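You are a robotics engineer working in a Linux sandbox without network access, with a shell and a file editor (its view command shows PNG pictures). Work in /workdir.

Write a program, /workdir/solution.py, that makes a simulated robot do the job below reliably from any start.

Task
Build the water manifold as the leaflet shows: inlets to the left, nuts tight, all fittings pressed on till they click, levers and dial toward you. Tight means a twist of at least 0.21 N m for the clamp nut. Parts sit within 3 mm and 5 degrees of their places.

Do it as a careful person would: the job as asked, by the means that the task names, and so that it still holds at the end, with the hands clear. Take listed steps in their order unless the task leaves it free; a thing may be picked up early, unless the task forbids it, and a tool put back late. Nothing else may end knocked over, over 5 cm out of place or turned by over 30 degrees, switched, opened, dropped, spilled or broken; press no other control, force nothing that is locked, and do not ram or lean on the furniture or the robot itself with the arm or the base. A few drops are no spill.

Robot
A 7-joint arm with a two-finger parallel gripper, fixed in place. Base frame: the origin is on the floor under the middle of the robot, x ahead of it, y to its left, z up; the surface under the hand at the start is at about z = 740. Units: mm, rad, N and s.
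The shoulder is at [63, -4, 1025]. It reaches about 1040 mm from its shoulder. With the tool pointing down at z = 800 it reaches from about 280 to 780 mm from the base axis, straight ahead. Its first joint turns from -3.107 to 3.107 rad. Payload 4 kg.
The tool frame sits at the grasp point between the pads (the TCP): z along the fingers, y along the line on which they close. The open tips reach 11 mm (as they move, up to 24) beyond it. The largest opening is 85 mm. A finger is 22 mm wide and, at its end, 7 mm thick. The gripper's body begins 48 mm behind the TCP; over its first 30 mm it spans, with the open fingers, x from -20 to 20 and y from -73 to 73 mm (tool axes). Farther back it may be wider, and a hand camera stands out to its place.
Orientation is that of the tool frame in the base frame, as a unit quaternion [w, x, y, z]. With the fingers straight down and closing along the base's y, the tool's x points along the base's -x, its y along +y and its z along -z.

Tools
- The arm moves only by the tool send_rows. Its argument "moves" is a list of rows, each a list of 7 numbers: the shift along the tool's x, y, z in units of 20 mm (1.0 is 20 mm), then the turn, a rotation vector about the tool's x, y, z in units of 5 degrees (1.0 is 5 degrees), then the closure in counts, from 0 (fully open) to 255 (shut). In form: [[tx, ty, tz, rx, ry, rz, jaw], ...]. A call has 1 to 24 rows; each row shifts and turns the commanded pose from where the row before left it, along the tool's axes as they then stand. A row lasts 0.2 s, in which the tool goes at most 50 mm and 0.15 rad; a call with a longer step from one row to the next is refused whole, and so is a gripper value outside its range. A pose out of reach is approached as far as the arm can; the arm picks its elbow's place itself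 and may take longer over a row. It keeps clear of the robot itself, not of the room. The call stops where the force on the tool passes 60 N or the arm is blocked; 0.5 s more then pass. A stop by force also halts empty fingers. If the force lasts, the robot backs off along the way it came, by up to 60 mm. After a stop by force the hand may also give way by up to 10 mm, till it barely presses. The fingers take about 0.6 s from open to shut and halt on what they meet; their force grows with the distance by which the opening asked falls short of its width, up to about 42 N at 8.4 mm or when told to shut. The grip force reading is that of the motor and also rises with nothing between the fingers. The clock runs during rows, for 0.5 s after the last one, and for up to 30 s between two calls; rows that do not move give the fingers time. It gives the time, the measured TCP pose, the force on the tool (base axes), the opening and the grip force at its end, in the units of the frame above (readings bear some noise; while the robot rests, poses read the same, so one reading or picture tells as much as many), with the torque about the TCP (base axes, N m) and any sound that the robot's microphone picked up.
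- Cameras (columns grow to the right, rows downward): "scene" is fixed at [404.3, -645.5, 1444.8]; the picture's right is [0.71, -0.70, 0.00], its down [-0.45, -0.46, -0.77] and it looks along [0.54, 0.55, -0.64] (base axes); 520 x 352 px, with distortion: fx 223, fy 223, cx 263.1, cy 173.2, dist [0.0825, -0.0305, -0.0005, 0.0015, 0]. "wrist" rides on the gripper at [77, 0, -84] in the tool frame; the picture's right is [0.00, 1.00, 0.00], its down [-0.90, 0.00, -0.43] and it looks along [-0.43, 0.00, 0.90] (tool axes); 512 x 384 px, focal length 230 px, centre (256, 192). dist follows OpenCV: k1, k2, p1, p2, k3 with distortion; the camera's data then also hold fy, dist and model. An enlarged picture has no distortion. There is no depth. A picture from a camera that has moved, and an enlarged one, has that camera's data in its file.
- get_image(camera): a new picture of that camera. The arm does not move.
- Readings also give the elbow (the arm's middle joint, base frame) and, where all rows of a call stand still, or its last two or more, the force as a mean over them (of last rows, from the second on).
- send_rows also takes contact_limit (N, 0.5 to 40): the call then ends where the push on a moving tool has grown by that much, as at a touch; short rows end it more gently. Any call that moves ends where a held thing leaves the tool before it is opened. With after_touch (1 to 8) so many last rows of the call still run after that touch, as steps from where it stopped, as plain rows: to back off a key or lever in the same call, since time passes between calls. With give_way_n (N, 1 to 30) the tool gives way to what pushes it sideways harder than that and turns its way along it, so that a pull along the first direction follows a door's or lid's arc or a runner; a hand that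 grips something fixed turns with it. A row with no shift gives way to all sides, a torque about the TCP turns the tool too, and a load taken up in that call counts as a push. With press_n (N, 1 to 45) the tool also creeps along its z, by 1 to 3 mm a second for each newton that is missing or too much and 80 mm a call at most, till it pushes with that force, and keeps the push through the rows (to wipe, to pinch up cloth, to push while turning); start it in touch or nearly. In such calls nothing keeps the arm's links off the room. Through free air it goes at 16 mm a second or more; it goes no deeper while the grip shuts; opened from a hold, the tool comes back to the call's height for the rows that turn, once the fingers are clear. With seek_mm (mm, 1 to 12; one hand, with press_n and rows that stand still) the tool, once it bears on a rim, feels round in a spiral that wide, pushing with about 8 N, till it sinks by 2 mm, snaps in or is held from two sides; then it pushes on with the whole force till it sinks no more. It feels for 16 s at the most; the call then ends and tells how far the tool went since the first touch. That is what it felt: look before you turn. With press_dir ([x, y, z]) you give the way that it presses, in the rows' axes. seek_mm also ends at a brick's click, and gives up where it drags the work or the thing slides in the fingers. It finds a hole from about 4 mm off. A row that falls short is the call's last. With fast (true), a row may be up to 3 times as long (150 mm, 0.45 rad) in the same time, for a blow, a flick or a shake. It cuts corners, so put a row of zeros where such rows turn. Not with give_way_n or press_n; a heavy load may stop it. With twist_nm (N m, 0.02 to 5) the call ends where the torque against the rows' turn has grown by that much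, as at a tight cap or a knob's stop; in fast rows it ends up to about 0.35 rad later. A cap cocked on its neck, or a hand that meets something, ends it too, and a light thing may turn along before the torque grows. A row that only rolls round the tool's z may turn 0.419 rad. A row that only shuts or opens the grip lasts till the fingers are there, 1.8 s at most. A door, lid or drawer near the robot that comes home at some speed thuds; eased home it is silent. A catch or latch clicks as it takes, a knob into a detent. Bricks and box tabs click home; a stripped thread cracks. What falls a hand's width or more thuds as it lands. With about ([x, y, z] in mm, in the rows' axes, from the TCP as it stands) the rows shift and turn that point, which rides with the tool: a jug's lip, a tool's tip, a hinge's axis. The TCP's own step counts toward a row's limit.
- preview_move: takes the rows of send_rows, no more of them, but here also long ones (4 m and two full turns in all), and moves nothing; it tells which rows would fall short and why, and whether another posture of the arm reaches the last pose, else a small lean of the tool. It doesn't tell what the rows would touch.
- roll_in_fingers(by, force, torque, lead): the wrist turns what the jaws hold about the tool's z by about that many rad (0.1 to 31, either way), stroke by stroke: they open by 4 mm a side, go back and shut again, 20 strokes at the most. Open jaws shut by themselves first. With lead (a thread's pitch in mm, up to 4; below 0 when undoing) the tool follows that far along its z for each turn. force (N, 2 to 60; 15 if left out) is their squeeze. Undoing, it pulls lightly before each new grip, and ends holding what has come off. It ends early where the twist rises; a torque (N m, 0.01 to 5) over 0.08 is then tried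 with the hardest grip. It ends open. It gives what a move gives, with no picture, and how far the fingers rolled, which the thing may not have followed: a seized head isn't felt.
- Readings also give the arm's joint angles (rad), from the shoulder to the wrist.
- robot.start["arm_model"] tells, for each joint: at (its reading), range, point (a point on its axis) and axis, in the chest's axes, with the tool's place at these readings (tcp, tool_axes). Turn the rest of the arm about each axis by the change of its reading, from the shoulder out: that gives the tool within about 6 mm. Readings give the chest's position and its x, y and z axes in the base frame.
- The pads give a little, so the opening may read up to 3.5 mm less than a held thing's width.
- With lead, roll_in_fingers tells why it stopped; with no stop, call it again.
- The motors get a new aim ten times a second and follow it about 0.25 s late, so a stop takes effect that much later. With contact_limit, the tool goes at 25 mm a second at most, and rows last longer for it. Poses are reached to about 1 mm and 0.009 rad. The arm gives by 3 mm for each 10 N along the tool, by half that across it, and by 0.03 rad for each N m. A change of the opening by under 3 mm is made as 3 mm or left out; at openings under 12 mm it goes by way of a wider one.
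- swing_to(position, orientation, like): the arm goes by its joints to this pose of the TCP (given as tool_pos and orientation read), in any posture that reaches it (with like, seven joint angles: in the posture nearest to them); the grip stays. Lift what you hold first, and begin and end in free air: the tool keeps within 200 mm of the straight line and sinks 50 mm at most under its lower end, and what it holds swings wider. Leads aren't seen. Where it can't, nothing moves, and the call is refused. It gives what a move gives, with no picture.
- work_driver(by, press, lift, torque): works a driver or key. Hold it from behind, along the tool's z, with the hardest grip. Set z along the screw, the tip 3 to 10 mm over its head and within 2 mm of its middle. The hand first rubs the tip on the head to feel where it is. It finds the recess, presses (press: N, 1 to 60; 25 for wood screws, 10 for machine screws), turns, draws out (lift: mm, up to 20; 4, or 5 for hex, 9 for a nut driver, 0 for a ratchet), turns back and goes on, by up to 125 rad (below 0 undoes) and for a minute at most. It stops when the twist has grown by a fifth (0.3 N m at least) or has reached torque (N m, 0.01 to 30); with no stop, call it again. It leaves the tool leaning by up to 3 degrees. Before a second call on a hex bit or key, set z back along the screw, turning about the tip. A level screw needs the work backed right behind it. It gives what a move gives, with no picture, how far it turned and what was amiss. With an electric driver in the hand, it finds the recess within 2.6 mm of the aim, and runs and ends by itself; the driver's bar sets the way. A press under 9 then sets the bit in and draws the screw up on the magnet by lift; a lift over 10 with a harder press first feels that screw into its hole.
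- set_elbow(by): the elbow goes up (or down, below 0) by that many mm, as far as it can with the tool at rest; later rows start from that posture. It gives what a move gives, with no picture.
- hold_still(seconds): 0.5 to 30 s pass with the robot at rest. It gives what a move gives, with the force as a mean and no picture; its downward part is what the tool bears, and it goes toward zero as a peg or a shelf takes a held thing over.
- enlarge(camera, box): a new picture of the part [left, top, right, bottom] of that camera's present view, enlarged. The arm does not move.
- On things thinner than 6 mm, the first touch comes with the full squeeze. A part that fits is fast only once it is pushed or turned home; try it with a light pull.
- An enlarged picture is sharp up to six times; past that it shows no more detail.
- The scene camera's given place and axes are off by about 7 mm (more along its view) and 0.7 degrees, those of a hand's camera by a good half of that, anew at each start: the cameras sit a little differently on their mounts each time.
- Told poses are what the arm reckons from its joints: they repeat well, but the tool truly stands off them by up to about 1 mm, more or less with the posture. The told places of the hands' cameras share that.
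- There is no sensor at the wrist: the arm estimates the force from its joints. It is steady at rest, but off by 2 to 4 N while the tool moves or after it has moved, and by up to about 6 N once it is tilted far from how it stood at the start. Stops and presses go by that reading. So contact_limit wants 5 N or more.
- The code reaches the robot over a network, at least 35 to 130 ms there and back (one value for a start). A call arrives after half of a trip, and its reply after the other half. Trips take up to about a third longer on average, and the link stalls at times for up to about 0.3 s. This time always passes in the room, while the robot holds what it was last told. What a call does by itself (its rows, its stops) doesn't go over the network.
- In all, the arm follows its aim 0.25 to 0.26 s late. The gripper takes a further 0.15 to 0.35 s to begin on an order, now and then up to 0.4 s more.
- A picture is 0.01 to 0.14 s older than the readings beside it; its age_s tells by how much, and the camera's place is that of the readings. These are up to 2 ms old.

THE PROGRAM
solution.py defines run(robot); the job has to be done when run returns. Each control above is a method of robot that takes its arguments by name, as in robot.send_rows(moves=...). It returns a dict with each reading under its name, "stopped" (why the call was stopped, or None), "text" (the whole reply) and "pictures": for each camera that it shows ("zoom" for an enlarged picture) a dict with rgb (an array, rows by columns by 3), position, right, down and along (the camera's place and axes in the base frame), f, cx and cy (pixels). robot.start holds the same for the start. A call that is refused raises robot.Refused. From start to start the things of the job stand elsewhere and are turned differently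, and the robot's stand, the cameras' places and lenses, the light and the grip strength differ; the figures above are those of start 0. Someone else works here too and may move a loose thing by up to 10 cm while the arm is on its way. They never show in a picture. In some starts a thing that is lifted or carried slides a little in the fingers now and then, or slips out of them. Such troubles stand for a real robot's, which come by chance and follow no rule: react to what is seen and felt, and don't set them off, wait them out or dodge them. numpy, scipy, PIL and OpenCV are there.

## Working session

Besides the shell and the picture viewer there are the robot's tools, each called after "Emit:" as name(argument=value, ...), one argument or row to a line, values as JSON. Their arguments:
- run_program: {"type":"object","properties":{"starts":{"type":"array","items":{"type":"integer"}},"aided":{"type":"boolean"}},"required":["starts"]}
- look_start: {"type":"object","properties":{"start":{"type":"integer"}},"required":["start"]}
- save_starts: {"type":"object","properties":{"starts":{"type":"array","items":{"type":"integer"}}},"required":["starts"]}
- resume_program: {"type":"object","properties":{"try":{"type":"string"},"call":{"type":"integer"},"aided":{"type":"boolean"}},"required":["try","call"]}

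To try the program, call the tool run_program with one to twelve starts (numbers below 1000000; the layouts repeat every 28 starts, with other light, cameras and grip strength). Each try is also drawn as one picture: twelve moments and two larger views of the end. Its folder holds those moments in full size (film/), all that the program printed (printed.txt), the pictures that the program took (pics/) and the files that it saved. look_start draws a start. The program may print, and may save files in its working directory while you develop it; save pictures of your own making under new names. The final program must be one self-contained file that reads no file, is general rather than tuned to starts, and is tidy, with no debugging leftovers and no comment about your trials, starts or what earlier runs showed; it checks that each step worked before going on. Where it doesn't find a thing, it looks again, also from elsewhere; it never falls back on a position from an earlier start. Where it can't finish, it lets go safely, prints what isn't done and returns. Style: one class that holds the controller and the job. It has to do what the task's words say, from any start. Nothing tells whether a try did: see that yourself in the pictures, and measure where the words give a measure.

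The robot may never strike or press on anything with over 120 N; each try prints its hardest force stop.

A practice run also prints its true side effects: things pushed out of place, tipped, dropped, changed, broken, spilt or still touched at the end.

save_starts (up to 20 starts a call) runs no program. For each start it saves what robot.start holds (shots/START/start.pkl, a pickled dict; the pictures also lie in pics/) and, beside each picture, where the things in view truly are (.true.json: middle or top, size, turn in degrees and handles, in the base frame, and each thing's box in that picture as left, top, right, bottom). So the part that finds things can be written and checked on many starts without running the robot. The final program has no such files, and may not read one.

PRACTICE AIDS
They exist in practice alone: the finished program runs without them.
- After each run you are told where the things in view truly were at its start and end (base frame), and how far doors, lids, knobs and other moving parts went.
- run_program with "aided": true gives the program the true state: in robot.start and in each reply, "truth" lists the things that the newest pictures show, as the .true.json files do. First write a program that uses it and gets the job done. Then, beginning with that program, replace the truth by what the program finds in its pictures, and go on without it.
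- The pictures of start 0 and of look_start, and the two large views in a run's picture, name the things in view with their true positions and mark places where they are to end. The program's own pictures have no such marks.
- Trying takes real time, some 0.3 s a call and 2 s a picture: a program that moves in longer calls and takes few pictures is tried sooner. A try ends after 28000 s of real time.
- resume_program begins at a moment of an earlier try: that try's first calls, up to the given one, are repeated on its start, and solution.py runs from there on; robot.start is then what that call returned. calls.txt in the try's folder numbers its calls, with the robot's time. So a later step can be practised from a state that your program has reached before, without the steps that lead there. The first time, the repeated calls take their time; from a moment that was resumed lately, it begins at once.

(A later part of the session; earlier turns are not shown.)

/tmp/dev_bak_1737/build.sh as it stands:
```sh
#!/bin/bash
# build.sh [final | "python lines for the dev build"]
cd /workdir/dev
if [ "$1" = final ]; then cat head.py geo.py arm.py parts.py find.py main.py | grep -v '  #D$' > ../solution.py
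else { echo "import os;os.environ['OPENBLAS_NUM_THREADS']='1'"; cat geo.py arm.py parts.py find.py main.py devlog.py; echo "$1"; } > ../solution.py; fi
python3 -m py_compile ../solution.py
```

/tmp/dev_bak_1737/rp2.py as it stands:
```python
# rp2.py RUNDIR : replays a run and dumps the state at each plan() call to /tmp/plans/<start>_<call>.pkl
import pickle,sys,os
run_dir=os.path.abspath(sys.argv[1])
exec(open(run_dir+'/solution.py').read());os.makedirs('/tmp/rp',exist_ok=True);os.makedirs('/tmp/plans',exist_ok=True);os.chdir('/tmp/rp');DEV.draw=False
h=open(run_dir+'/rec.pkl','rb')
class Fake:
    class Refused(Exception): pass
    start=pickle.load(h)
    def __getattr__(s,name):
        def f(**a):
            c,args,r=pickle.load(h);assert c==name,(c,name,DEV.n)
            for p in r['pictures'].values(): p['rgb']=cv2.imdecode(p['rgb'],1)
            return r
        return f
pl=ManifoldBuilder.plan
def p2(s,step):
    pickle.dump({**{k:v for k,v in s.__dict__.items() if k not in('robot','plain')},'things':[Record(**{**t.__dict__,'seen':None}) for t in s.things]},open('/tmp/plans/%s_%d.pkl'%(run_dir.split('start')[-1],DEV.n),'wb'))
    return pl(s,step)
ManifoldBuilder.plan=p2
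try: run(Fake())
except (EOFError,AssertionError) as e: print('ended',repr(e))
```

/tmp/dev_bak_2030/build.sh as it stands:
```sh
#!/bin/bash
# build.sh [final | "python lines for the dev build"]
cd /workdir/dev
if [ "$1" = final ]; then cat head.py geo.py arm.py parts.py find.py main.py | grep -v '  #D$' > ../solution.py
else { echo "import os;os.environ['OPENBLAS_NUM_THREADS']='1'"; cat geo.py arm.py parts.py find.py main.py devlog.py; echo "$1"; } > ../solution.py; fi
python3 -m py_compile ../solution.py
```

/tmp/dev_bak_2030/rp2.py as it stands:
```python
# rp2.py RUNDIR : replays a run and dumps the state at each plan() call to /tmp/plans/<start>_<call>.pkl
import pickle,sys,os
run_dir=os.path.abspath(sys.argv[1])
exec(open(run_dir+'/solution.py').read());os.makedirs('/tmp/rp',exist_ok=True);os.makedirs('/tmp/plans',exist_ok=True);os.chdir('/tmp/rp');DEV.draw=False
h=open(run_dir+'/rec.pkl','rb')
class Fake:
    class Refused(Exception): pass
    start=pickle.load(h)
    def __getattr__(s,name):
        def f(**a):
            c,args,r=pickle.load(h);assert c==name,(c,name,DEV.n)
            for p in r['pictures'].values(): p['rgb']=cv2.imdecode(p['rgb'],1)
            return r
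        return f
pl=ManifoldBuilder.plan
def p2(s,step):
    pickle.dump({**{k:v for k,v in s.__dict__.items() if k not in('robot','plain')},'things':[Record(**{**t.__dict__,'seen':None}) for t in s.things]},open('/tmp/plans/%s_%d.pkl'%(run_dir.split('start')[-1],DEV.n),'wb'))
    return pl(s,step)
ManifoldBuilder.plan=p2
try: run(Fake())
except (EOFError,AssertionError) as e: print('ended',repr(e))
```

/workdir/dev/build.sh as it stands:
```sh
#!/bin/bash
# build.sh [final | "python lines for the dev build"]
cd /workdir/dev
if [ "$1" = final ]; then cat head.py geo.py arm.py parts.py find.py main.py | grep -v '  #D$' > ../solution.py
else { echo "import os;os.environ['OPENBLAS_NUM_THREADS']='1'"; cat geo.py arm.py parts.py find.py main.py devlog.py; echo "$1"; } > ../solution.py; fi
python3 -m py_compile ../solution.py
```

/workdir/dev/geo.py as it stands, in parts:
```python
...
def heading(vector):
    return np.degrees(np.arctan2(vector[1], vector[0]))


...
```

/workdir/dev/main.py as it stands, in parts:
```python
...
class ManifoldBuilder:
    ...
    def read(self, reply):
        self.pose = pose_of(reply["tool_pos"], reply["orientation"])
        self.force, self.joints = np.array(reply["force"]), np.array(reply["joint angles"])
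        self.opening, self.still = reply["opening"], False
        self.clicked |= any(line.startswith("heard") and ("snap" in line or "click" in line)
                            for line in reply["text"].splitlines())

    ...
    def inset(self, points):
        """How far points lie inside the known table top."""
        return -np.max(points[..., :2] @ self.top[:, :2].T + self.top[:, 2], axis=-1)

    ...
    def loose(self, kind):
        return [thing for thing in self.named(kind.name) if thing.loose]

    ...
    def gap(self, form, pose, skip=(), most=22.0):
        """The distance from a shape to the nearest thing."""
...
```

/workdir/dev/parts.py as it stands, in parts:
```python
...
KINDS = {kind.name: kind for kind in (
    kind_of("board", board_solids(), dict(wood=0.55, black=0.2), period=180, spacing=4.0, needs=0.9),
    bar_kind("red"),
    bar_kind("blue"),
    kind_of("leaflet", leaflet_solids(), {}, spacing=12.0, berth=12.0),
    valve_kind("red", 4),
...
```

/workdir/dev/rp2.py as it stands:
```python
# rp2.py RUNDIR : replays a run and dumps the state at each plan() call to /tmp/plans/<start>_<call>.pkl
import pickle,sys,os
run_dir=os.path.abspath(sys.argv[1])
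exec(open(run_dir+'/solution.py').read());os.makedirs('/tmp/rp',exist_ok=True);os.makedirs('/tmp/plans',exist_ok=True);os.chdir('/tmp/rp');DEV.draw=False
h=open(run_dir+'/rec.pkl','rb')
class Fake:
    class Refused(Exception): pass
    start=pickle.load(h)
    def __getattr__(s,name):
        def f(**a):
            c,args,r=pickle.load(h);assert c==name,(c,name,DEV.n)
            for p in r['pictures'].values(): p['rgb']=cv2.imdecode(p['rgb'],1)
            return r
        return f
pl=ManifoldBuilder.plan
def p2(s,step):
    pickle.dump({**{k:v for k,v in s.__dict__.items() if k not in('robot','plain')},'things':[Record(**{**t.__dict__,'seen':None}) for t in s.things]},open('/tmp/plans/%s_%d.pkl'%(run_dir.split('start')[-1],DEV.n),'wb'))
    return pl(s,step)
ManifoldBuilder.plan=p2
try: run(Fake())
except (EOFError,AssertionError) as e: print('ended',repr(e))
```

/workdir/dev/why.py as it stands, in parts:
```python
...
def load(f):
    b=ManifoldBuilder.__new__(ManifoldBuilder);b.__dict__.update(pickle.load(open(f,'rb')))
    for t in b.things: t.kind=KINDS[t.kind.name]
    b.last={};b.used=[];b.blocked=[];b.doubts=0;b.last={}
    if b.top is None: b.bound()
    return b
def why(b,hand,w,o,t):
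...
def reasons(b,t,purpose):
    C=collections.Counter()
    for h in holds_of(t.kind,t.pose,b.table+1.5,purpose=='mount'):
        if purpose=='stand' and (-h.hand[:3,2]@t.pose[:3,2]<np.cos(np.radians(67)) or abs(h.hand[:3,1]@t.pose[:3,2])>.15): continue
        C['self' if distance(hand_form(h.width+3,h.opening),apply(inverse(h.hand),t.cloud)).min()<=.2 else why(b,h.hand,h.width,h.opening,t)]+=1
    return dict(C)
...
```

Emit:
run_program(
  starts=[93],
)

```text
start 93: the program ran to its end; ended at 118 s after 78 calls; force stops 0; side effects: none; picture: runs/044_start93/film.png
truly, at the start (base frame, mm): red manifold bar middle [577.0, 459.0, 762.0], turned 131.0 degrees; blue manifold bar middle [481.0, 435.0, 762.0], turned -42.0 degrees; clamp strap middle [332.0, 740.0, 745.0], turned -106.0 degrees; clamp strap middle [500.0, 97.0, 745.0], turned -12.0 degrees; red push-fit valve middle [242.0, 342.0, 751.0], turned 66.0 degrees; red push-fit valve middle [209.0, 753.0, 751.0], turned -28.0 degrees; white stop cap middle [228.0, 587.0, 753.0], turned -16.0 degrees; red push-fit valve middle [123.0, 522.0, 751.0], turned -131.0 degrees; red push-fit valve middle [107.0, 408.0, 751.0], turned -160.0 degrees; white stop cap middle [-54.0, 625.0, 753.0], turned 115.0 degrees; blue push-fit valve middle [577.0, -5.0, 751.0], turned -114.0 degrees; blue push-fit valve middle [827.0, 324.0, 751.0], turned -113.0 degrees; blue push-fit valve middle [866.0, 173.0, 751.0], turned 57.0 degrees; pressure gauge middle [588.0, 191.0, 751.0], turned -176.0 degrees; blue push-fit valve middle [346.0, 255.0, 753.0], turned -121.0 degrees; blue push-fit valve middle [677.0, 150.0, 751.0], turned -156.0 degrees
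truly, at the end (base frame, mm): red manifold bar middle [577.0, 459.0, 762.0], turned 131.0 degrees; blue manifold bar middle [481.0, 435.0, 762.0], turned -42.0 degrees; clamp strap middle [332.0, 740.0, 745.0], turned -106.0 degrees; clamp strap middle [500.0, 97.0, 745.0], turned -12.0 degrees; red push-fit valve middle [242.0, 342.0, 751.0], turned 66.0 degrees; red push-fit valve middle [209.0, 753.0, 751.0], turned -28.0 degrees; white stop cap middle [228.0, 587.0, 753.0], turned -16.0 degrees; red push-fit valve middle [123.0, 522.0, 751.0], turned -131.0 degrees; red push-fit valve middle [107.0, 408.0, 751.0], turned -160.0 degrees; white stop cap middle [-54.0, 625.0, 753.0], turned 115.0 degrees; blue push-fit valve middle [577.0, -5.0, 751.0], turned -114.0 degrees; blue push-fit valve middle [827.0, 324.0, 751.0], turned -113.0 degrees; blue push-fit valve middle [866.0, 173.0, 751.0], turned 57.0 degrees; pressure gauge middle [588.0, 191.0, 751.0], turned -176.0 degrees; blue push-fit valve middle [346.0, 255.0, 753.0], turned -121.0 degrees; blue push-fit valve middle [677.0, 150.0, 751.0], turned -156.0 degrees
Not finished: dev stop. Still to be put in: red bar, blue bar, strap, strap, nut, nut, red valve, red valve, red valve, red valve, cap, cap, blue valve, blue valve, blue valve, blue valve, blue valve, gauge
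troubles 1 calls 78 t 118 cpu 18 wall 74
```

```bash
cd /workdir; tail -8 runs/044_start93/log.txt | cut -c1-220; python3 - <<'E'
import cv2,glob,numpy as np
fs=sorted(glob.glob('runs/044_start93/fits/007[3-9]*bluevalve*'),key=lambda f:-int(f[-6:-4]))[:3];print(fs)
cv2.imwrite('/tmp/o.png',np.hstack([cv2.imread(f) for f in fs]))
E
```

```text
#44 67s p20 find cap ((1.66 0) (1.28 0) (1.12 0) (0.96 0))
#44 67s p20 find strap ((1.33 0) (1.12 0) (0.86 0) (0.85 0))
#73 107s p38 find blue valve ((0.88 90) (0.59 89))
#73 107s p38 hunch blue valve [346.2 253.4 750.4] 0.99 True
#77 113s p40 find blue valve ((1.49 89) (1.32 90) (0.83 89) (0.82 95) (0.80 89) (0.62 89) (0.57 89))
#77 113s p40 == step 0 red bar cpu 18.79
#77 113s p40 TROUBLE RuntimeError('dev stop') ((build 1968) (step 2048))
#78 118s p40 end
['runs/044_start93/fits/0077_088_bluevalve_89.jpg', 'runs/044_start93/fits/0077_078_bluevalve_87.jpg', 'runs/044_start93/fits/0077_082_bluevalve_86.jpg']
```

View /tmp/o.png

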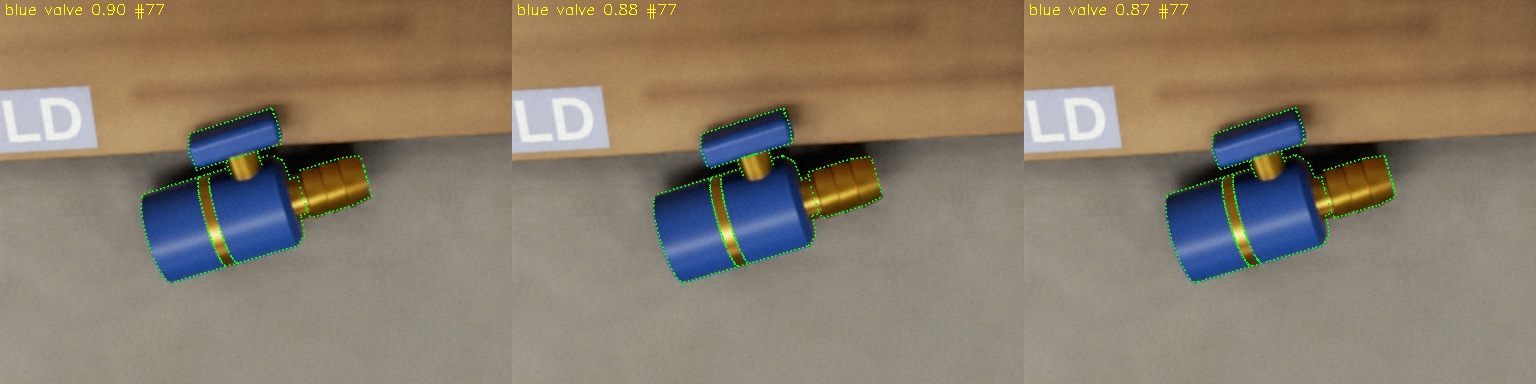

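```bash
cd /workdir; dev/build.sh final; cp solution.py dev/final_045.py; dev/build.sh; cat dev/sum.sh
```

```text
#!/bin/bash
# sum.sh RUNNO : troubles of each start in short
for d in /workdir/runs/$1_start*; do echo "== ${d##*_} $(grep -c ' pick ' $d/log.txt) picks, $(grep -c wiggle $d/log.txt) wiggles, $(grep -c ' enter ' $d/log.txt) enters, last $(grep '== step' $d/log.txt | tail -1 | cut -d' ' -f6-8)"
grep 'TROUB\|DROP\|LOST\|NOPATH' $d/log.txt | grep -v 'TROUB.*(call ' | sed -E 's/ [0-9]+s p[0-9]+//; s/TROUBLE InterruptedError\(\) .*\((\w+ [0-9]+)\)\)/T \1/; s/\.[0-9]([] ])/\1/g' | cut -c1-90 | head -${2:-10} | tr '\n' ';'; echo; done
```

Emit:
run_program(
  starts=[99,100,101,102,103,104,105,106,107,108,109,110],
)

```text
start 99: the program ran to its end; ended at 2295 s after 1282 calls; force stops 0; side effects: none; picture: runs/045_start99/film.png
truly, at the start (base frame, mm): red manifold bar middle [578.0, 214.0, 762.0], turned 95.0 degrees; blue manifold bar middle [315.0, 165.0, 762.0], turned 89.0 degrees; clamp strap middle [517.0, 618.0, 745.0], turned -43.0 degrees; clamp strap middle [578.0, -188.0, 745.0], turned 23.0 degrees; red push-fit valve middle [394.0, 462.0, 751.0], turned 52.0 degrees; red push-fit valve middle [389.0, 591.0, 751.0], turned -126.0 degrees; white stop cap middle [661.0, 426.0, 753.0], turned -125.0 degrees; red push-fit valve middle [729.0, 567.0, 751.0], turned 86.0 degrees; red push-fit valve middle [559.0, 482.0, 751.0], turned -151.0 degrees; white stop cap middle [491.0, 485.0, 753.0], turned 176.0 degrees; blue push-fit valve middle [403.0, -8.0, 751.0], turned -95.0 degrees; blue push-fit valve middle [577.0, -90.0, 751.0], turned 0.0 degrees; blue push-fit valve middle [687.0, -302.0, 751.0], turned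 174.0 degrees; pressure gauge middle [430.0, -180.0, 751.0], turned -107.0 degrees; blue push-fit valve middle [321.0, -152.0, 751.0], turned -98.0 degrees; blue push-fit valve middle [422.0, -88.0, 751.0], turned 178.0 degrees
truly, at the end (base frame, mm): red manifold bar middle [501.0, 214.0, 786.0], turned -90.0 degrees; blue manifold bar middle [419.0, 214.0, 786.0], turned -90.0 degrees; clamp strap middle [461.0, 50.0, 795.0], turned 180.0 degrees; clamp strap middle [461.0, 351.0, 795.0], turned 0.0 degrees; red push-fit valve middle [494.0, 310.0, 822.0], turned -89.0 degrees; red push-fit valve middle [494.0, 178.0, 822.0], turned -89.0 degrees; white stop cap middle [501.0, 91.0, 806.0], turned 147.0 degrees; red push-fit valve middle [494.0, 134.0, 822.0], turned -90.0 degrees; red push-fit valve middle [494.0, 266.0, 822.0], turned -89.0 degrees; white stop cap middle [501.0, 223.0, 806.0], turned -92.0 degrees; blue push-fit valve middle [413.0, 223.0, 822.0], turned -90.0 degrees; blue push-fit valve middle [413.0, 311.0, 822.0], turned -89.0 degrees; blue push-fit valve middle [413.0, 267.0, 822.0], turned -90.0 degrees; pressure gauge middle [419.0, 179.0, 827.0], turned -90.0 degrees; blue push-fit valve middle [413.0, 91.0, 822.0], turned -90.0 degrees; blue push-fit valve middle [413.0, 135.0, 822.0], turned -90.0 degrees
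troubles 0 calls 1282 t 2294 cpu 94 wall 1880

start 100: the program ran to its end; ended at 2004 s after 1137 calls; force stops 0; side effects: none; picture: runs/045_start100/film.png
truly, at the start (base frame, mm): red manifold bar middle [625.0, 3.0, 762.0], turned -90.0 degrees; blue manifold bar middle [568.0, 3.0, 762.0], turned -90.0 degrees; clamp strap middle [647.0, 371.0, 745.0], turned -57.0 degrees; clamp strap middle [605.0, -379.0, 745.0], turned 34.0 degrees; red push-fit valve middle [511.0, 386.0, 751.0], turned 19.0 degrees; red push-fit valve middle [352.0, 192.0, 751.0], turned 72.0 degrees; white stop cap middle [419.0, 227.0, 753.0], turned 80.0 degrees; red push-fit valve middle [545.0, 252.0, 751.0], turned 83.0 degrees; red push-fit valve middle [434.0, 540.0, 751.0], turned 87.0 degrees; white stop cap middle [332.0, 7.0, 753.0], turned 113.0 degrees; blue push-fit valve middle [381.0, -305.0, 751.0], turned -95.0 degrees; blue push-fit valve middle [683.0, -271.0, 751.0], turned -18.0 degrees; blue push-fit valve middle [543.0, -476.0, 751.0], turned -9.0 degrees; pressure gauge middle [442.0, -381.0, 751.0], turned 76.0 degrees; blue push-fit valve middle [570.0, -267.0, 751.0], turned 115.0 degrees; blue push-fit valve middle [329.0, -107.0, 751.0], turned -141.0 degrees
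truly, at the end (base frame, mm): red manifold bar middle [500.0, 14.0, 786.0], turned -90.0 degrees; blue manifold bar middle [420.0, 12.0, 786.0], turned -90.0 degrees; clamp strap middle [461.0, -151.0, 795.0], turned -180.0 degrees; clamp strap middle [461.0, 150.0, 795.0], turned 0.0 degrees; red push-fit valve middle [494.0, 67.0, 822.0], turned -91.0 degrees; red push-fit valve middle [494.0, -21.0, 822.0], turned -91.0 degrees; white stop cap middle [501.0, -109.0, 806.0], turned 47.0 degrees; red push-fit valve middle [494.0, 111.0, 822.0], turned -89.0 degrees; red push-fit valve middle [494.0, -65.0, 822.0], turned -89.0 degrees; white stop cap middle [500.0, 23.0, 806.0], turned 55.0 degrees; blue push-fit valve middle [414.0, 65.0, 822.0], turned -90.0 degrees; blue push-fit valve middle [414.0, 21.0, 822.0], turned -90.0 degrees; blue push-fit valve middle [414.0, -111.0, 822.0], turned -89.0 degrees; pressure gauge middle [420.0, -23.0, 827.0], turned -90.0 degrees; blue push-fit valve middle [413.0, 109.0, 822.0], turned -90.0 degrees; blue push-fit valve middle [414.0, -67.0, 822.0], turned -89.0 degrees
troubles 0 calls 1137 t 2004 cpu 153 wall 1686

start 101: the program ran to its end; ended at 2043 s after 1174 calls; force stops 0; side effects: none; picture: runs/045_start101/film.png
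truly, at the start (base frame, mm): red manifold bar middle [618.0, -117.0, 762.0], turned -90.0 degrees; blue manifold bar middle [568.0, -97.0, 762.0], turned -90.0 degrees; clamp strap middle [566.0, 209.0, 745.0], turned 91.0 degrees; clamp strap middle [532.0, -472.0, 745.0], turned 173.0 degrees; red push-fit valve middle [323.0, 298.0, 751.0], turned 89.0 degrees; red push-fit valve middle [756.0, 141.0, 751.0], turned 23.0 degrees; white stop cap middle [415.0, 368.0, 753.0], turned -96.0 degrees; red push-fit valve middle [415.0, 203.0, 751.0], turned -75.0 degrees; red push-fit valve middle [760.0, 298.0, 751.0], turned 18.0 degrees; white stop cap middle [325.0, 59.0, 753.0], turned -126.0 degrees; blue push-fit valve middle [494.0, -393.0, 751.0], turned 116.0 degrees; blue push-fit valve middle [338.0, -331.0, 751.0], turned -40.0 degrees; blue push-fit valve middle [410.0, -451.0, 751.0], turned 158.0 degrees; pressure gauge middle [718.0, -429.0, 751.0], turned 5.0 degrees; blue push-fit valve middle [522.0, -587.0, 751.0], turned 179.0 degrees; blue push-fit valve middle [642.0, -384.0, 751.0], turned 106.0 degrees
truly, at the end (base frame, mm): red manifold bar middle [501.0, -88.0, 786.0], turned -90.0 degrees; blue manifold bar middle [420.0, -87.0, 786.0], turned -90.0 degrees; clamp strap middle [461.0, 50.0, 795.0], turned -180.0 degrees; clamp strap middle [461.0, -250.0, 795.0], turned 180.0 degrees; red push-fit valve middle [494.0, 9.0, 822.0], turned -92.0 degrees; red push-fit valve middle [494.0, -123.0, 822.0], turned -91.0 degrees; white stop cap middle [501.0, -211.0, 806.0], turned -160.0 degrees; red push-fit valve middle [494.0, -35.0, 822.0], turned -89.0 degrees; red push-fit valve middle [494.0, -167.0, 822.0], turned -88.0 degrees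; white stop cap middle [501.0, -79.0, 806.0], turned 172.0 degrees; blue push-fit valve middle [413.0, 9.0, 822.0], turned -89.0 degrees; blue push-fit valve middle [414.0, -34.0, 822.0], turned -90.0 degrees; blue push-fit valve middle [414.0, -79.0, 822.0], turned -88.0 degrees; pressure gauge middle [420.0, -122.0, 827.0], turned -90.0 degrees; blue push-fit valve middle [414.0, -166.0, 822.0], turned -90.0 degrees; blue push-fit valve middle [414.0, -211.0, 822.0], turned -89.0 degrees
troubles 2 calls 1174 t 2042 cpu 87 wall 1685

start 102: the program ran to its end; ended at 249 s after 165 calls; force stops 0; side effects: none; picture: runs/045_start102/film.png
truly, at the start (base frame, mm): red manifold bar middle [519.0, 430.0, 762.0], turned -43.0 degrees; blue manifold bar middle [470.0, 404.0, 762.0], turned -45.0 degrees; clamp strap middle [312.0, 771.0, 745.0], turned 99.0 degrees; clamp strap middle [708.0, 12.0, 745.0], turned 138.0 degrees; red push-fit valve middle [192.0, 499.0, 751.0], turned 107.0 degrees; red push-fit valve middle [35.0, 607.0, 751.0], turned -163.0 degrees; white stop cap middle [89.0, 537.0, 753.0], turned 178.0 degrees; red push-fit valve middle [154.0, 706.0, 751.0], turned -28.0 degrees; red push-fit valve middle [267.0, 311.0, 751.0], turned -151.0 degrees; white stop cap middle [257.0, 675.0, 753.0], turned -85.0 degrees; blue push-fit valve middle [385.0, 156.0, 751.0], turned -89.0 degrees; blue push-fit valve middle [591.0, 86.0, 751.0], turned -171.0 degrees; blue push-fit valve middle [628.0, 200.0, 751.0], turned 128.0 degrees; pressure gauge middle [835.0, 269.0, 751.0], turned 127.0 degrees; blue push-fit valve middle [342.0, 245.0, 752.0], turned 38.0 degrees; blue push-fit valve middle [567.0, -10.0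, 751.0], turned 133.0 degrees
truly, at the end (base frame, mm): red manifold bar middle [416.0, 362.0, 786.0], turned -45.0 degrees; blue manifold bar middle [358.0, 306.0, 786.0], turned -45.0 degrees; clamp strap middle [364.0, 789.0, 745.0], turned 97.0 degrees; clamp strap middle [290.0, 432.0, 795.0], turned -135.0 degrees; red push-fit valve middle [192.0, 499.0, 751.0], turned 107.0 degrees; red push-fit valve middle [35.0, 607.0, 751.0], turned -163.0 degrees; white stop cap middle [89.0, 537.0, 753.0], turned 178.0 degrees; red push-fit valve middle [154.0, 706.0, 751.0], turned -28.0 degrees; red push-fit valve middle [267.0, 311.0, 751.0], turned -151.0 degrees; white stop cap middle [257.0, 675.0, 753.0], turned -85.0 degrees; blue push-fit valve middle [385.0, 156.0, 751.0], turned -89.0 degrees; blue push-fit valve middle [591.0, 86.0, 751.0], turned -171.0 degrees; blue push-fit valve middle [628.0, 200.0, 751.0], turned 128.0 degrees; pressure gauge middle [835.0, 269.0, 751.0], turned 127.0 degrees; blue push-fit valve middle [342.0, 245.0, 752.0], turned 38.0 degrees; blue push-fit valve middle [567.0, -10.0, 751.0], turned 133.0 degrees
Not finished: no strap can be taken from where it lies. Still to be put in: strap, nut, nut, red valve, red valve, red valve, red valve, cap, cap, blue valve, blue valve, blue valve, blue valve, blue valve, gauge
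troubles 4 calls 165 t 249 cpu 29 wall 229

start 103: the program ran to its end; ended at 1960 s after 1155 calls; force stops 0; side effects: none; picture: runs/045_start103/film.png
truly, at the start (base frame, mm): red manifold bar middle [652.0, 162.0, 762.0], turned 87.0 degrees; blue manifold bar middle [580.0, 93.0, 762.0], turned -91.0 degrees; clamp strap middle [596.0, 579.0, 745.0], turned -22.0 degrees; clamp strap middle [695.0, -107.0, 745.0], turned -57.0 degrees; red push-fit valve middle [658.0, 422.0, 751.0], turned -126.0 degrees; red push-fit valve middle [567.0, 487.0, 751.0], turned -143.0 degrees; white stop cap middle [595.0, 393.0, 753.0], turned -13.0 degrees; red push-fit valve middle [467.0, 421.0, 751.0], turned 99.0 degrees; red push-fit valve middle [349.0, 532.0, 751.0], turned 87.0 degrees; white stop cap middle [431.0, 494.0, 753.0], turned 133.0 degrees; blue push-fit valve middle [357.0, -349.0, 751.0], turned -176.0 degrees; blue push-fit valve middle [341.0, -36.0, 751.0], turned 155.0 degrees; blue push-fit valve middle [362.0, -198.0, 751.0], turned -80.0 degrees; pressure gauge middle [478.0, -316.0, 751.0], turned 6.0 degrees; blue push-fit valve middle [600.0, -269.0, 751.0], turned 62.0 degrees; blue push-fit valve middle [556.0, -186.0, 751.0], turned -63.0 degrees
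truly, at the end (base frame, mm): red manifold bar middle [500.0, 113.0, 786.0], turned -90.0 degrees; blue manifold bar middle [420.0, 113.0, 786.0], turned -90.0 degrees; clamp strap middle [461.0, -50.0, 795.0], turned 0.0 degrees; clamp strap middle [461.0, 250.0, 795.0], turned 0.0 degrees; red push-fit valve middle [494.0, 210.0, 822.0], turned -89.0 degrees; red push-fit valve middle [493.0, 34.0, 822.0], turned -90.0 degrees; white stop cap middle [500.0, 122.0, 806.0], turned 45.0 degrees; red push-fit valve middle [494.0, 78.0, 822.0], turned -91.0 degrees; red push-fit valve middle [494.0, 166.0, 822.0], turned -89.0 degrees; white stop cap middle [500.0, -10.0, 806.0], turned -168.0 degrees; blue push-fit valve middle [413.0, 122.0, 822.0], turned -91.0 degrees; blue push-fit valve middle [413.0, 34.0, 823.0], turned -88.0 degrees; blue push-fit valve middle [414.0, 165.0, 822.0], turned -89.0 degrees; pressure gauge middle [420.0, 78.0, 827.0], turned -90.0 degrees; blue push-fit valve middle [413.0, -11.0, 822.0], turned -90.0 degrees; blue push-fit valve middle [414.0, 209.0, 822.0], turned -89.0 degrees
troubles 0 calls 1154 t 1960 cpu 82 wall 1640

start 104: the program ran to its end; ended at 1944 s after 1111 calls; force stops 0; side effects: none; picture: runs/045_start104/film.png
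truly, at the start (base frame, mm): red manifold bar middle [417.0, 563.0, 762.0], turned -51.0 degrees; blue manifold bar middle [385.0, 496.0, 762.0], turned -46.0 degrees; clamp strap middle [190.0, 781.0, 745.0], turned -138.0 degrees; clamp strap middle [655.0, 393.0, 745.0], turned 178.0 degrees; red push-fit valve middle [132.0, 449.0, 751.0], turned -170.0 degrees; red push-fit valve middle [18.0, 724.0, 751.0], turned 39.0 degrees; white stop cap middle [-17.0, 651.0, 753.0], turned 22.0 degrees; red push-fit valve middle [23.0, 832.0, 751.0], turned 110.0 degrees; red push-fit valve middle [123.0, 581.0, 751.0], turned -168.0 degrees; white stop cap middle [136.0, 664.0, 753.0], turned -90.0 degrees; blue push-fit valve middle [549.0, 207.0, 751.0], turned 138.0 degrees; blue push-fit valve middle [717.0, 150.0, 751.0], turned -133.0 degrees; blue push-fit valve middle [660.0, 208.0, 751.0], turned -107.0 degrees; pressure gauge middle [413.0, 172.0, 751.0], turned -49.0 degrees; blue push-fit valve middle [485.0, 276.0, 753.0], turned -59.0 degrees; blue push-fit valve middle [573.0, 128.0, 751.0], turned -131.0 degrees
truly, at the end (base frame, mm): red manifold bar middle [344.0, 434.0, 786.0], turned -45.0 degrees; blue manifold bar middle [288.0, 377.0, 786.0], turned -45.0 degrees; clamp strap middle [432.0, 291.0, 795.0], turned -135.0 degrees; clamp strap middle [219.0, 503.0, 795.0], turned -135.0 degrees; red push-fit valve middle [302.0, 467.0, 822.0], turned -45.0 degrees; red push-fit valve middle [271.0, 499.0, 822.0], turned -44.0 degrees; white stop cap middle [338.0, 441.0, 806.0], turned 126.0 degrees; red push-fit valve middle [396.0, 374.0, 822.0], turned -45.0 degrees; red push-fit valve middle [364.0, 405.0, 822.0], turned -44.0 degrees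; white stop cap middle [431.0, 347.0, 806.0], turned 15.0 degrees; blue push-fit valve middle [246.0, 410.0, 822.0], turned -45.0 degrees; blue push-fit valve middle [370.0, 285.0, 822.0], turned -45.0 degrees; blue push-fit valve middle [339.0, 316.0, 822.0], turned -45.0 degrees; pressure gauge middle [313.0, 352.0, 827.0], turned -45.0 degrees; blue push-fit valve middle [215.0, 441.0, 822.0], turned -45.0 degrees; blue push-fit valve middle [277.0, 378.0, 822.0], turned -45.0 degrees
troubles 1 calls 1111 t 1943 cpu 93 wall 1640

start 105: the program ran to its end; ended at 2044 s after 1201 calls; force stops 0; side effects: none; picture: runs/045_start105/film.png
truly, at the start (base frame, mm): red manifold bar middle [545.0, 410.0, 762.0], turned 134.0 degrees; blue manifold bar middle [505.0, 378.0, 762.0], turned -45.0 degrees; clamp strap middle [26.0, 563.0, 745.0], turned -46.0 degrees; clamp strap middle [865.0, 151.0, 745.0], turned 56.0 degrees; red push-fit valve middle [205.0, 367.0, 751.0], turned -18.0 degrees; red push-fit valve middle [112.0, 562.0, 751.0], turned 134.0 degrees; white stop cap middle [62.0, 676.0, 753.0], turned 27.0 degrees; red push-fit valve middle [248.0, 637.0, 751.0], turned -143.0 degrees; red push-fit valve middle [289.0, 553.0, 751.0], turned -64.0 degrees; white stop cap middle [428.0, 718.0, 753.0], turned -62.0 degrees; blue push-fit valve middle [496.0, 56.0, 751.0], turned 109.0 degrees; blue push-fit valve middle [733.0, 240.0, 751.0], turned -140.0 degrees; blue push-fit valve middle [641.0, 5.0, 751.0], turned -102.0 degrees; pressure gauge middle [699.0, 68.0, 751.0], turned -135.0 degrees; blue push-fit valve middle [652.0, 162.0, 751.0], turned -26.0 degrees; blue push-fit valve middle [722.0, -69.0,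 751.0], turned -113.0 degrees
truly, at the end (base frame, mm): red manifold bar middle [415.0, 364.0, 786.0], turned -45.0 degrees; blue manifold bar middle [358.0, 306.0, 786.0], turned -45.0 degrees; clamp strap middle [290.0, 432.0, 795.0], turned -135.0 degrees; clamp strap middle [502.0, 220.0, 795.0], turned 45.0 degrees; red push-fit valve middle [435.0, 335.0, 822.0], turned -44.0 degrees; red push-fit valve middle [373.0, 397.0, 822.0], turned -45.0 degrees; white stop cap middle [408.0, 370.0, 806.0], turned 12.0 degrees; red push-fit valve middle [466.0, 304.0, 822.0], turned -43.0 degrees; red push-fit valve middle [342.0, 428.0, 822.0], turned -45.0 degrees; white stop cap middle [502.0, 277.0, 806.0], turned -106.0 degrees; blue push-fit valve middle [316.0, 339.0, 822.0], turned -44.0 degrees; blue push-fit valve middle [410.0, 245.0, 822.0], turned -44.0 degrees; blue push-fit valve middle [285.0, 370.0, 822.0], turned -45.0 degrees; pressure gauge middle [383.0, 281.0, 827.0], turned -45.0 degrees; blue push-fit valve middle [347.0, 308.0, 822.0], turned -45.0 degrees; blue push-fit valve middle [441.0, 214.0, 822.0], turned -43.0 degrees
troubles 1 calls 1199 t 2044 cpu 66 wall 1699

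start 106: the program ran to its end; ended at 2021 s after 1194 calls; force stops 0; side effects: none; picture: runs/045_start106/film.png
truly, at the start (base frame, mm): red manifold bar middle [492.0, 577.0, 762.0], turned -36.0 degrees; blue manifold bar middle [491.0, 463.0, 762.0], turned -43.0 degrees; clamp strap middle [284.0, 749.0, 745.0], turned -28.0 degrees; clamp strap middle [743.0, 431.0, 745.0], turned 52.0 degrees; red push-fit valve middle [213.0, 694.0, 751.0], turned 162.0 degrees; red push-fit valve middle [53.0, 634.0, 751.0], turned 44.0 degrees; white stop cap middle [153.0, 462.0, 753.0], turned -30.0 degrees; red push-fit valve middle [234.0, 359.0, 751.0], turned 10.0 degrees; red push-fit valve middle [96.0, 711.0, 751.0], turned 79.0 degrees; white stop cap middle [146.0, 590.0, 753.0], turned -4.0 degrees; blue push-fit valve middle [449.0, 216.0, 753.0], turned -128.0 degrees; blue push-fit valve middle [712.0, 108.0, 751.0], turned -139.0 degrees; blue push-fit valve middle [817.0, 181.0, 751.0], turned 130.0 degrees; pressure gauge middle [631.0, 31.0, 751.0], turned -18.0 degrees; blue push-fit valve middle [730.0, 203.0, 751.0], turned -115.0 degrees; blue push-fit valve middle [533.0, 129.0, 751.0], turned -102.0 degrees
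truly, at the end (base frame, mm): red manifold bar middle [416.0, 433.0, 786.0], turned -45.0 degrees; blue manifold bar middle [359.0, 376.0, 786.0], turned -45.0 degrees; clamp strap middle [503.0, 290.0, 795.0], turned 45.0 degrees; clamp strap middle [290.0, 503.0, 795.0], turned 45.0 degrees; red push-fit valve middle [467.0, 373.0, 822.0], turned -45.0 degrees; red push-fit valve middle [374.0, 466.0, 822.0], turned -45.0 degrees; white stop cap middle [410.0, 440.0, 806.0], turned 133.0 degrees; red push-fit valve middle [343.0, 498.0, 822.0], turned -45.0 degrees; red push-fit valve middle [436.0, 404.0, 822.0], turned -46.0 degrees; white stop cap middle [503.0, 346.0, 806.0], turned 103.0 degrees; blue push-fit valve middle [317.0, 409.0, 822.0], turned -43.0 degrees; blue push-fit valve middle [410.0, 316.0, 822.0], turned -45.0 degrees; blue push-fit valve middle [441.0, 284.0, 822.0], turned -45.0 degrees; pressure gauge middle [384.0, 351.0, 827.0], turned -45.0 degrees; blue push-fit valve middle [348.0, 378.0, 822.0], turned -46.0 degrees; blue push-fit valve middle [286.0, 440.0, 822.0], turned -45.0 degrees
troubles 0 calls 1193 t 2021 cpu 75 wall 1729

start 107: the program ran to its end; ended at 1965 s after 1142 calls; force stops 0; side effects: none; picture: runs/045_start107/film.png
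truly, at the start (base frame, mm): red manifold bar middle [525.0, 491.0, 762.0], turned -43.0 degrees; blue manifold bar middle [402.0, 489.0, 762.0], turned -45.0 degrees; clamp strap middle [293.0, 773.0, 745.0], turned -96.0 degrees; clamp strap middle [748.0, 232.0, 745.0], turned -142.0 degrees; red push-fit valve middle [104.0, 742.0, 751.0], turned 74.0 degrees; red push-fit valve middle [285.0, 255.0, 751.0], turned 119.0 degrees; white stop cap middle [99.0, 432.0, 753.0], turned -98.0 degrees; red push-fit valve middle [171.0, 579.0, 751.0], turned 98.0 degrees; red push-fit valve middle [184.0, 379.0, 751.0], turned 151.0 degrees; white stop cap middle [18.0, 682.0, 753.0], turned -29.0 degrees; blue push-fit valve middle [593.0, 58.0, 751.0], turned 24.0 degrees; blue push-fit valve middle [679.0, 109.0, 751.0], turned 157.0 degrees; blue push-fit valve middle [557.0, 228.0, 751.0], turned 171.0 degrees; pressure gauge middle [648.0, 281.0, 751.0], turned 89.0 degrees; blue push-fit valve middle [786.0, 62.0, 751.0], turned 44.0 degrees; blue push-fit valve middle [357.0, 179.0, 751.0], turned 69.0 degrees
truly, at the end (base frame, mm): red manifold bar middle [380.0, 397.0, 786.0], turned -45.0 degrees; blue manifold bar middle [324.0, 342.0, 786.0], turned -45.0 degrees; clamp strap middle [467.0, 255.0, 795.0], turned -135.0 degrees; clamp strap middle [256.0, 467.0, 795.0], turned -135.0 degrees; red push-fit valve middle [401.0, 368.0, 822.0], turned -45.0 degrees; red push-fit valve middle [307.0, 462.0, 822.0], turned -46.0 degrees; white stop cap middle [374.0, 404.0, 806.0], turned 5.0 degrees; red push-fit valve middle [339.0, 431.0, 822.0], turned -44.0 degrees; red push-fit valve middle [432.0, 337.0, 822.0], turned -45.0 degrees; white stop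 cap middle [467.0, 310.0, 806.0], turned 76.0 degrees; blue push-fit valve middle [313.0, 343.0, 822.0], turned -45.0 degrees; blue push-fit valve middle [375.0, 281.0, 822.0], turned -45.0 degrees; blue push-fit valve middle [251.0, 405.0, 822.0], turned -43.0 degrees; pressure gauge middle [349.0, 317.0, 827.0], turned -45.0 degrees; blue push-fit valve middle [406.0, 250.0, 822.0], turned -45.0 degrees; blue push-fit valve middle [282.0, 374.0, 822.0], turned -45.0 degrees
troubles 1 calls 1142 t 1965 cpu 93 wall 1613

start 108: the program ran to its end; ended at 2350 s after 1311 calls; force stops 0; side effects: none; picture: runs/045_start108/film.png
truly, at the start (base frame, mm): red manifold bar middle [583.0, 415.0, 762.0], turned -43.0 degrees; blue manifold bar middle [468.0, 411.0, 762.0], turned -46.0 degrees; clamp strap middle [297.0, 725.0, 745.0], turned 131.0 degrees; clamp strap middle [822.0, 195.0, 745.0], turned 84.0 degrees; red push-fit valve middle [375.0, 194.0, 751.0], turned 130.0 degrees; red push-fit valve middle [265.0, 272.0, 751.0], turned -63.0 degrees; white stop cap middle [109.0, 656.0, 753.0], turned -39.0 degrees; red push-fit valve middle [123.0, 728.0, 751.0], turned -47.0 degrees; red push-fit valve middle [196.0, 552.0, 751.0], turned -84.0 degrees; white stop cap middle [55.0, 477.0, 753.0], turned -173.0 degrees; blue push-fit valve middle [585.0, 157.0, 751.0], turned 74.0 degrees; blue push-fit valve middle [331.0, 237.0, 751.0], turned -171.0 degrees; blue push-fit valve middle [560.0, -8.0, 751.0], turned -62.0 degrees; pressure gauge middle [412.0, 144.0, 751.0], turned -161.0 degrees; blue push-fit valve middle [801.0, 46.0, 751.0], turned -33.0 degrees; blue push-fit valve middle [500.0, 91.0, 751.0], turned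 -106.0 degrees
truly, at the end (base frame, mm): red manifold bar middle [415.0, 363.0, 786.0], turned -45.0 degrees; blue manifold bar middle [359.0, 306.0, 786.0], turned -45.0 degrees; clamp strap middle [290.0, 432.0, 795.0], turned -135.0 degrees; clamp strap middle [502.0, 220.0, 795.0], turned 45.0 degrees; red push-fit valve middle [436.0, 334.0, 822.0], turned -47.0 degrees; red push-fit valve middle [374.0, 396.0, 822.0], turned -43.0 degrees; white stop cap middle [502.0, 276.0, 806.0], turned -56.0 degrees; red push-fit valve middle [467.0, 303.0, 822.0], turned -44.0 degrees; red push-fit valve middle [342.0, 428.0, 822.0], turned -46.0 degrees; white stop cap middle [409.0, 370.0, 806.0], turned 169.0 degrees; blue push-fit valve middle [286.0, 370.0, 822.0], turned -44.0 degrees; blue push-fit valve middle [348.0, 308.0, 822.0], turned -45.0 degrees; blue push-fit valve middle [317.0, 339.0, 822.0], turned -45.0 degrees; pressure gauge middle [383.0, 281.0, 827.0], turned -45.0 degrees; blue push-fit valve middle [441.0, 214.0, 822.0], turned -45.0 degrees; blue push-fit valve middle [410.0, 245.0, 822.0], turned -44.0 degrees
troubles 1 calls 1311 t 2350 cpu 194 wall 1902

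start 109: the program ran to its end; ended at 2031 s after 1178 calls; force stops 0; side effects: none; picture: runs/045_start109/film.png
truly, at the start (base frame, mm): red manifold bar middle [540.0, 431.0, 762.0], turned -40.0 degrees; blue manifold bar middle [470.0, 404.0, 762.0], turned -45.0 degrees; clamp strap middle [206.0, 602.0, 745.0], turned 155.0 degrees; clamp strap middle [630.0, 53.0, 745.0], turned -15.0 degrees; red push-fit valve middle [309.0, 638.0, 751.0], turned 103.0 degrees; red push-fit valve middle [94.0, 512.0, 751.0], turned -107.0 degrees; white stop cap middle [266.0, 757.0, 753.0], turned 76.0 degrees; red push-fit valve middle [119.0, 692.0, 751.0], turned 64.0 degrees; red push-fit valve middle [303.0, 265.0, 751.0], turned 174.0 degrees; white stop cap middle [213.0, 504.0, 753.0], turned -140.0 degrees; blue push-fit valve middle [531.0, 172.0, 751.0], turned -60.0 degrees; blue push-fit valve middle [368.0, 173.0, 751.0], turned -144.0 degrees; blue push-fit valve middle [758.0, 293.0, 751.0], turned -85.0 degrees; pressure gauge middle [723.0, 175.0, 751.0], turned 112.0 degrees; blue push-fit valve middle [718.0, -28.0, 751.0], turned -28.0 degrees; blue push-fit valve middle [433.0, 89.0, 751.0], turned 39.0 degrees
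truly, at the end (base frame, mm): red manifold bar middle [416.0, 363.0, 786.0], turned -45.0 degrees; blue manifold bar middle [358.0, 306.0, 786.0], turned -45.0 degrees; clamp strap middle [291.0, 431.0, 795.0], turned -135.0 degrees; clamp strap middle [503.0, 219.0, 795.0], turned 45.0 degrees; red push-fit valve middle [437.0, 333.0, 822.0], turned -44.0 degrees; red push-fit valve middle [468.0, 302.0, 822.0], turned -44.0 degrees; white stop cap middle [503.0, 276.0, 806.0], turned -119.0 degrees; red push-fit valve middle [343.0, 427.0, 822.0], turned -46.0 degrees; red push-fit valve middle [374.0, 396.0, 822.0], turned -45.0 degrees; white stop cap middle [410.0, 369.0, 806.0], turned -157.0 degrees; blue push-fit valve middle [410.0, 245.0, 822.0], turned -46.0 degrees; blue push-fit valve middle [316.0, 339.0, 822.0], turned -45.0 degrees; blue push-fit valve middle [347.0, 308.0, 822.0], turned -45.0 degrees; pressure gauge middle [383.0, 281.0, 827.0], turned -45.0 degrees; blue push-fit valve middle [441.0, 214.0, 822.0], turned -46.0 degrees; blue push-fit valve middle [285.0, 370.0, 822.0], turned -44.0 degrees
troubles 0 calls 1178 t 2030 cpu 159 wall 1727

start 110: the program ran to its end; ended at 2033 s after 1216 calls; force stops 0; side effects: none; picture: runs/045_start110/film.png
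truly, at the start (base frame, mm): red manifold bar middle [546.0, 409.0, 762.0], turned -45.0 degrees; blue manifold bar middle [506.0, 368.0, 762.0], turned -45.0 degrees; clamp strap middle [329.0, 528.0, 745.0], turned 39.0 degrees; clamp strap middle [614.0, 11.0, 745.0], turned -45.0 degrees; red push-fit valve middle [387.0, 189.0, 751.0], turned -161.0 degrees; red push-fit valve middle [146.0, 763.0, 751.0], turned -50.0 degrees; white stop cap middle [255.0, 669.0, 753.0], turned -5.0 degrees; red push-fit valve middle [51.0, 488.0, 751.0], turned -144.0 degrees; red push-fit valve middle [141.0, 425.0, 751.0], turned -27.0 degrees; white stop cap middle [47.0, 580.0, 753.0], turned -154.0 degrees; blue push-fit valve middle [662.0, 397.0, 751.0], turned 130.0 degrees; blue push-fit valve middle [632.0, 89.0, 751.0], turned -66.0 degrees; blue push-fit valve middle [679.0, 176.0, 751.0], turned 68.0 degrees; pressure gauge middle [816.0, 113.0, 751.0], turned 48.0 degrees; blue push-fit valve middle [746.0, 218.0, 751.0], turned -2.0 degrees; blue push-fit valve middle [769.0, -101.0, 751.0], turned -18.0 degrees
truly, at the end (base frame, mm): red manifold bar middle [450.0, 328.0, 786.0], turned -45.0 degrees; blue manifold bar middle [393.0, 271.0, 786.0], turned -45.0 degrees; clamp strap middle [326.0, 396.0, 795.0], turned 45.0 degrees; clamp strap middle [538.0, 184.0, 795.0], turned 45.0 degrees; red push-fit valve middle [408.0, 361.0, 822.0], turned -46.0 degrees; red push-fit valve middle [377.0, 393.0, 822.0], turned -44.0 degrees; white stop cap middle [444.0, 335.0, 806.0], turned -20.0 degrees; red push-fit valve middle [501.0, 268.0, 822.0], turned -44.0 degrees; red push-fit valve middle [470.0, 299.0, 822.0], turned -44.0 degrees; white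 stop cap middle [537.0, 241.0, 806.0], turned -169.0 degrees; blue push-fit valve middle [383.0, 272.0, 822.0], turned -43.0 degrees; blue push-fit valve middle [320.0, 335.0, 822.0], turned -44.0 degrees; blue push-fit valve middle [445.0, 210.0, 822.0], turned -44.0 degrees; pressure gauge middle [418.0, 246.0, 827.0], turned -45.0 degrees; blue push-fit valve middle [352.0, 304.0, 822.0], turned -45.0 degrees; blue push-fit valve middle [476.0, 179.0, 822.0], turned -44.0 degrees
troubles 1 calls 1216 t 2033 cpu 75 wall 1676
```

```bash
cd /workdir; dev/sum.sh 045 6; sed -n '/== step 3/,$p' runs/045_start102/log.txt | cut -c1-200; timeout 300 python3 dev/rp2.py runs/045_start102; ls /tmp/plans | grep ^102; ls runs/045_start102/pics | tail -12
```

```text
== start100 33 picks, 0 wiggles, 18 enters, last 17 gauge cpu

== start101 35 picks, 3 wiggles, 20 enters, last 17 gauge cpu
#413 DROP red valve [546 189 854];#778 DROP blue valve [316 -348 885];
== start102 4 picks, 0 wiggles, 3 enters, last 3 strap cpu
#136 T pick 1670;#143 LOST strap [309 771 743] 0.00 True;#143 T plan 1636;#155 T plan 1636;#163 TROUBLE RuntimeError('no strap can be taken from where it lies') ((do_step 1946) (per;
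== start103 34 picks, 0 wiggles, 18 enters, last 17 gauge cpu

== start104 34 picks, 0 wiggles, 18 enters, last 17 gauge cpu
#574 T pick 1670;#580 LOST cap [134 663 752] 0.00 True;
== start105 34 picks, 9 wiggles, 24 enters, last 17 gauge cpu
#918 T put_down 1695;
== start106 33 picks, 7 wiggles, 19 enters, last 17 gauge cpu

== start107 37 picks, 2 wiggles, 18 enters, last 17 gauge cpu
#450 DROP red valve [164 572 808];#636 LOST blue valve [580 400 768] 0.05 True;
== start108 40 picks, 0 wiggles, 18 enters, last 17 gauge cpu
#253 T pick 1670;#258 LOST nut [315 596 749] 0.00 True;
== start109 36 picks, 4 wiggles, 18 enters, last 17 gauge cpu
#674 LOST blue valve [531 173 750] 0.30 False;#744 LOST blue valve [530 173 750] 0.30 False;
== start110 37 picks, 9 wiggles, 21 enters, last 17 gauge cpu
#207 T pick 1670;#211 LOST nut [242 555 748] 0.00 True;
== start99 38 picks, 11 wiggles, 20 enters, last 17 gauge cpu

#123 184s p32 == step 3 strap cpu 20.73
#123 184s p32 plan strap [308.6 771.0 743.4] (to [280.0 580.0 738.4] up) yaw 99 lean 25 w 37 q [0.1 -0.1 1.0 -0.2]
#128 190s p34 plan strap [309.8 771.7 743.4] (to [280.0 580.0 738.4] up) yaw 99 lean 25 w 37 q [-0.2 -0.0 0.9 0.6]
#135 200s p34 pick strap 0.00 [0.5 0.1 -0.2 0.2 0.3 0.1]
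#136 201s p34 TROUBLE InterruptedError() ((persist 1937) (advance 1916) (pick 1670))
#137 203s p34 plan strap [309.8 771.7 743.4] (to [280.0 580.0 738.4] up) yaw -80 lean 25 w 37 q [-0.3 -0.0 0.8 0.6]
#143 215s p36 LOST strap [309.8 771.7 743.4] 0.00 True
#143 215s p36 find strap ((1.55 0) (0.99 0) (0.87 0) (0.72 0))
#143 215s p36 TROUBLE InterruptedError() ((persist 1937) (advance 1902) (plan 1636))
#155 232s p42 find strap ((1.28 0) (0.67 0) (0.67 0) (0.61 0))
#155 232s p42 TROUBLE InterruptedError() ((persist 1937) (advance 1902) (plan 1636))
#163 240s p48 find strap ((1.32 0) (0.67 0) (0.66 0) (0.63 0))
#163 240s p48 TROUBLE RuntimeError('no strap can be taken from where it lies') ((do_step 1946) (persist 1937) (advance 1902) (plan 1633))
#165 249s p48 end
Not finished: no strap can be taken from where it lies. Still to be put in: strap, nut, nut, red valve, red valve, red valve, red valve, cap, cap, blue valve, blue valve, blue valve, blue valve, blue valve, gauge
troubles 4 calls 165 t 249 cpu 37 wall 41
102_100.pkl
102_123.pkl
102_128.pkl
102_137.pkl
102_143.pkl
102_155.pkl
102_163.pkl
102_45.pkl
102_48.pkl
102_71.pkl
102_74.pkl
102_95.pkl
187_wrist.json
187_wrist.png
188_zoom.json
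188_zoom.png
189_zoom.json
189_zoom.png
191_wrist.json
191_wrist.png
192_zoom.json
192_zoom.png
193_zoom.json
193_zoom.png
```

```bash
cd /workdir; cat > /tmp/q1.py <<'E'
exec(open('/workdir/dev/why.py').read())
np.set_printoptions(precision=1,suppress=True,linewidth=200)
b=load('/tmp/plans/102_163.pkl');t=b.loose(KINDS['strap'])[0];print(t.middle,heading(t.pose[:3,0]),'inset',b.inset(t.middle),'gap',b.gap(t.kind.form,t.pose,[t]))
print(reasons(b,t,'fetch'))
im=np.full((1000,1000,3),255,'u1')
def px(p): return (int(900-p[1]*0.9),int(950-p[0]*0.9))
for o in b.things:
    for p in o.cloud[::3]: cv2.circle(im,px(p),1,(0,0,255) if o is t else (0,0,0) if o.kind.name!='leaflet' else (int(p[2]-740)*0.8,160,0),-1)
for r in (780,850): cv2.circle(im,px(b.axis),int(r*.9),(200,200,200))
cv2.imwrite('/tmp/o.png',np.hstack([cv2.resize(im,(576,576),interpolation=cv2.INTER_AREA),cv2.resize(cv2.imread('/workdir/runs/045_start102/pics/191_wrist.png'),(768,576))]))
E
timeout 100 python3 /tmp/q1.py
```

```text
[360.6 789.3 743.4] 97.65792152786348 inset 1.0127298871782386 gap 22.0
{'ik': 118, 'gap:leaflet': 42}
```

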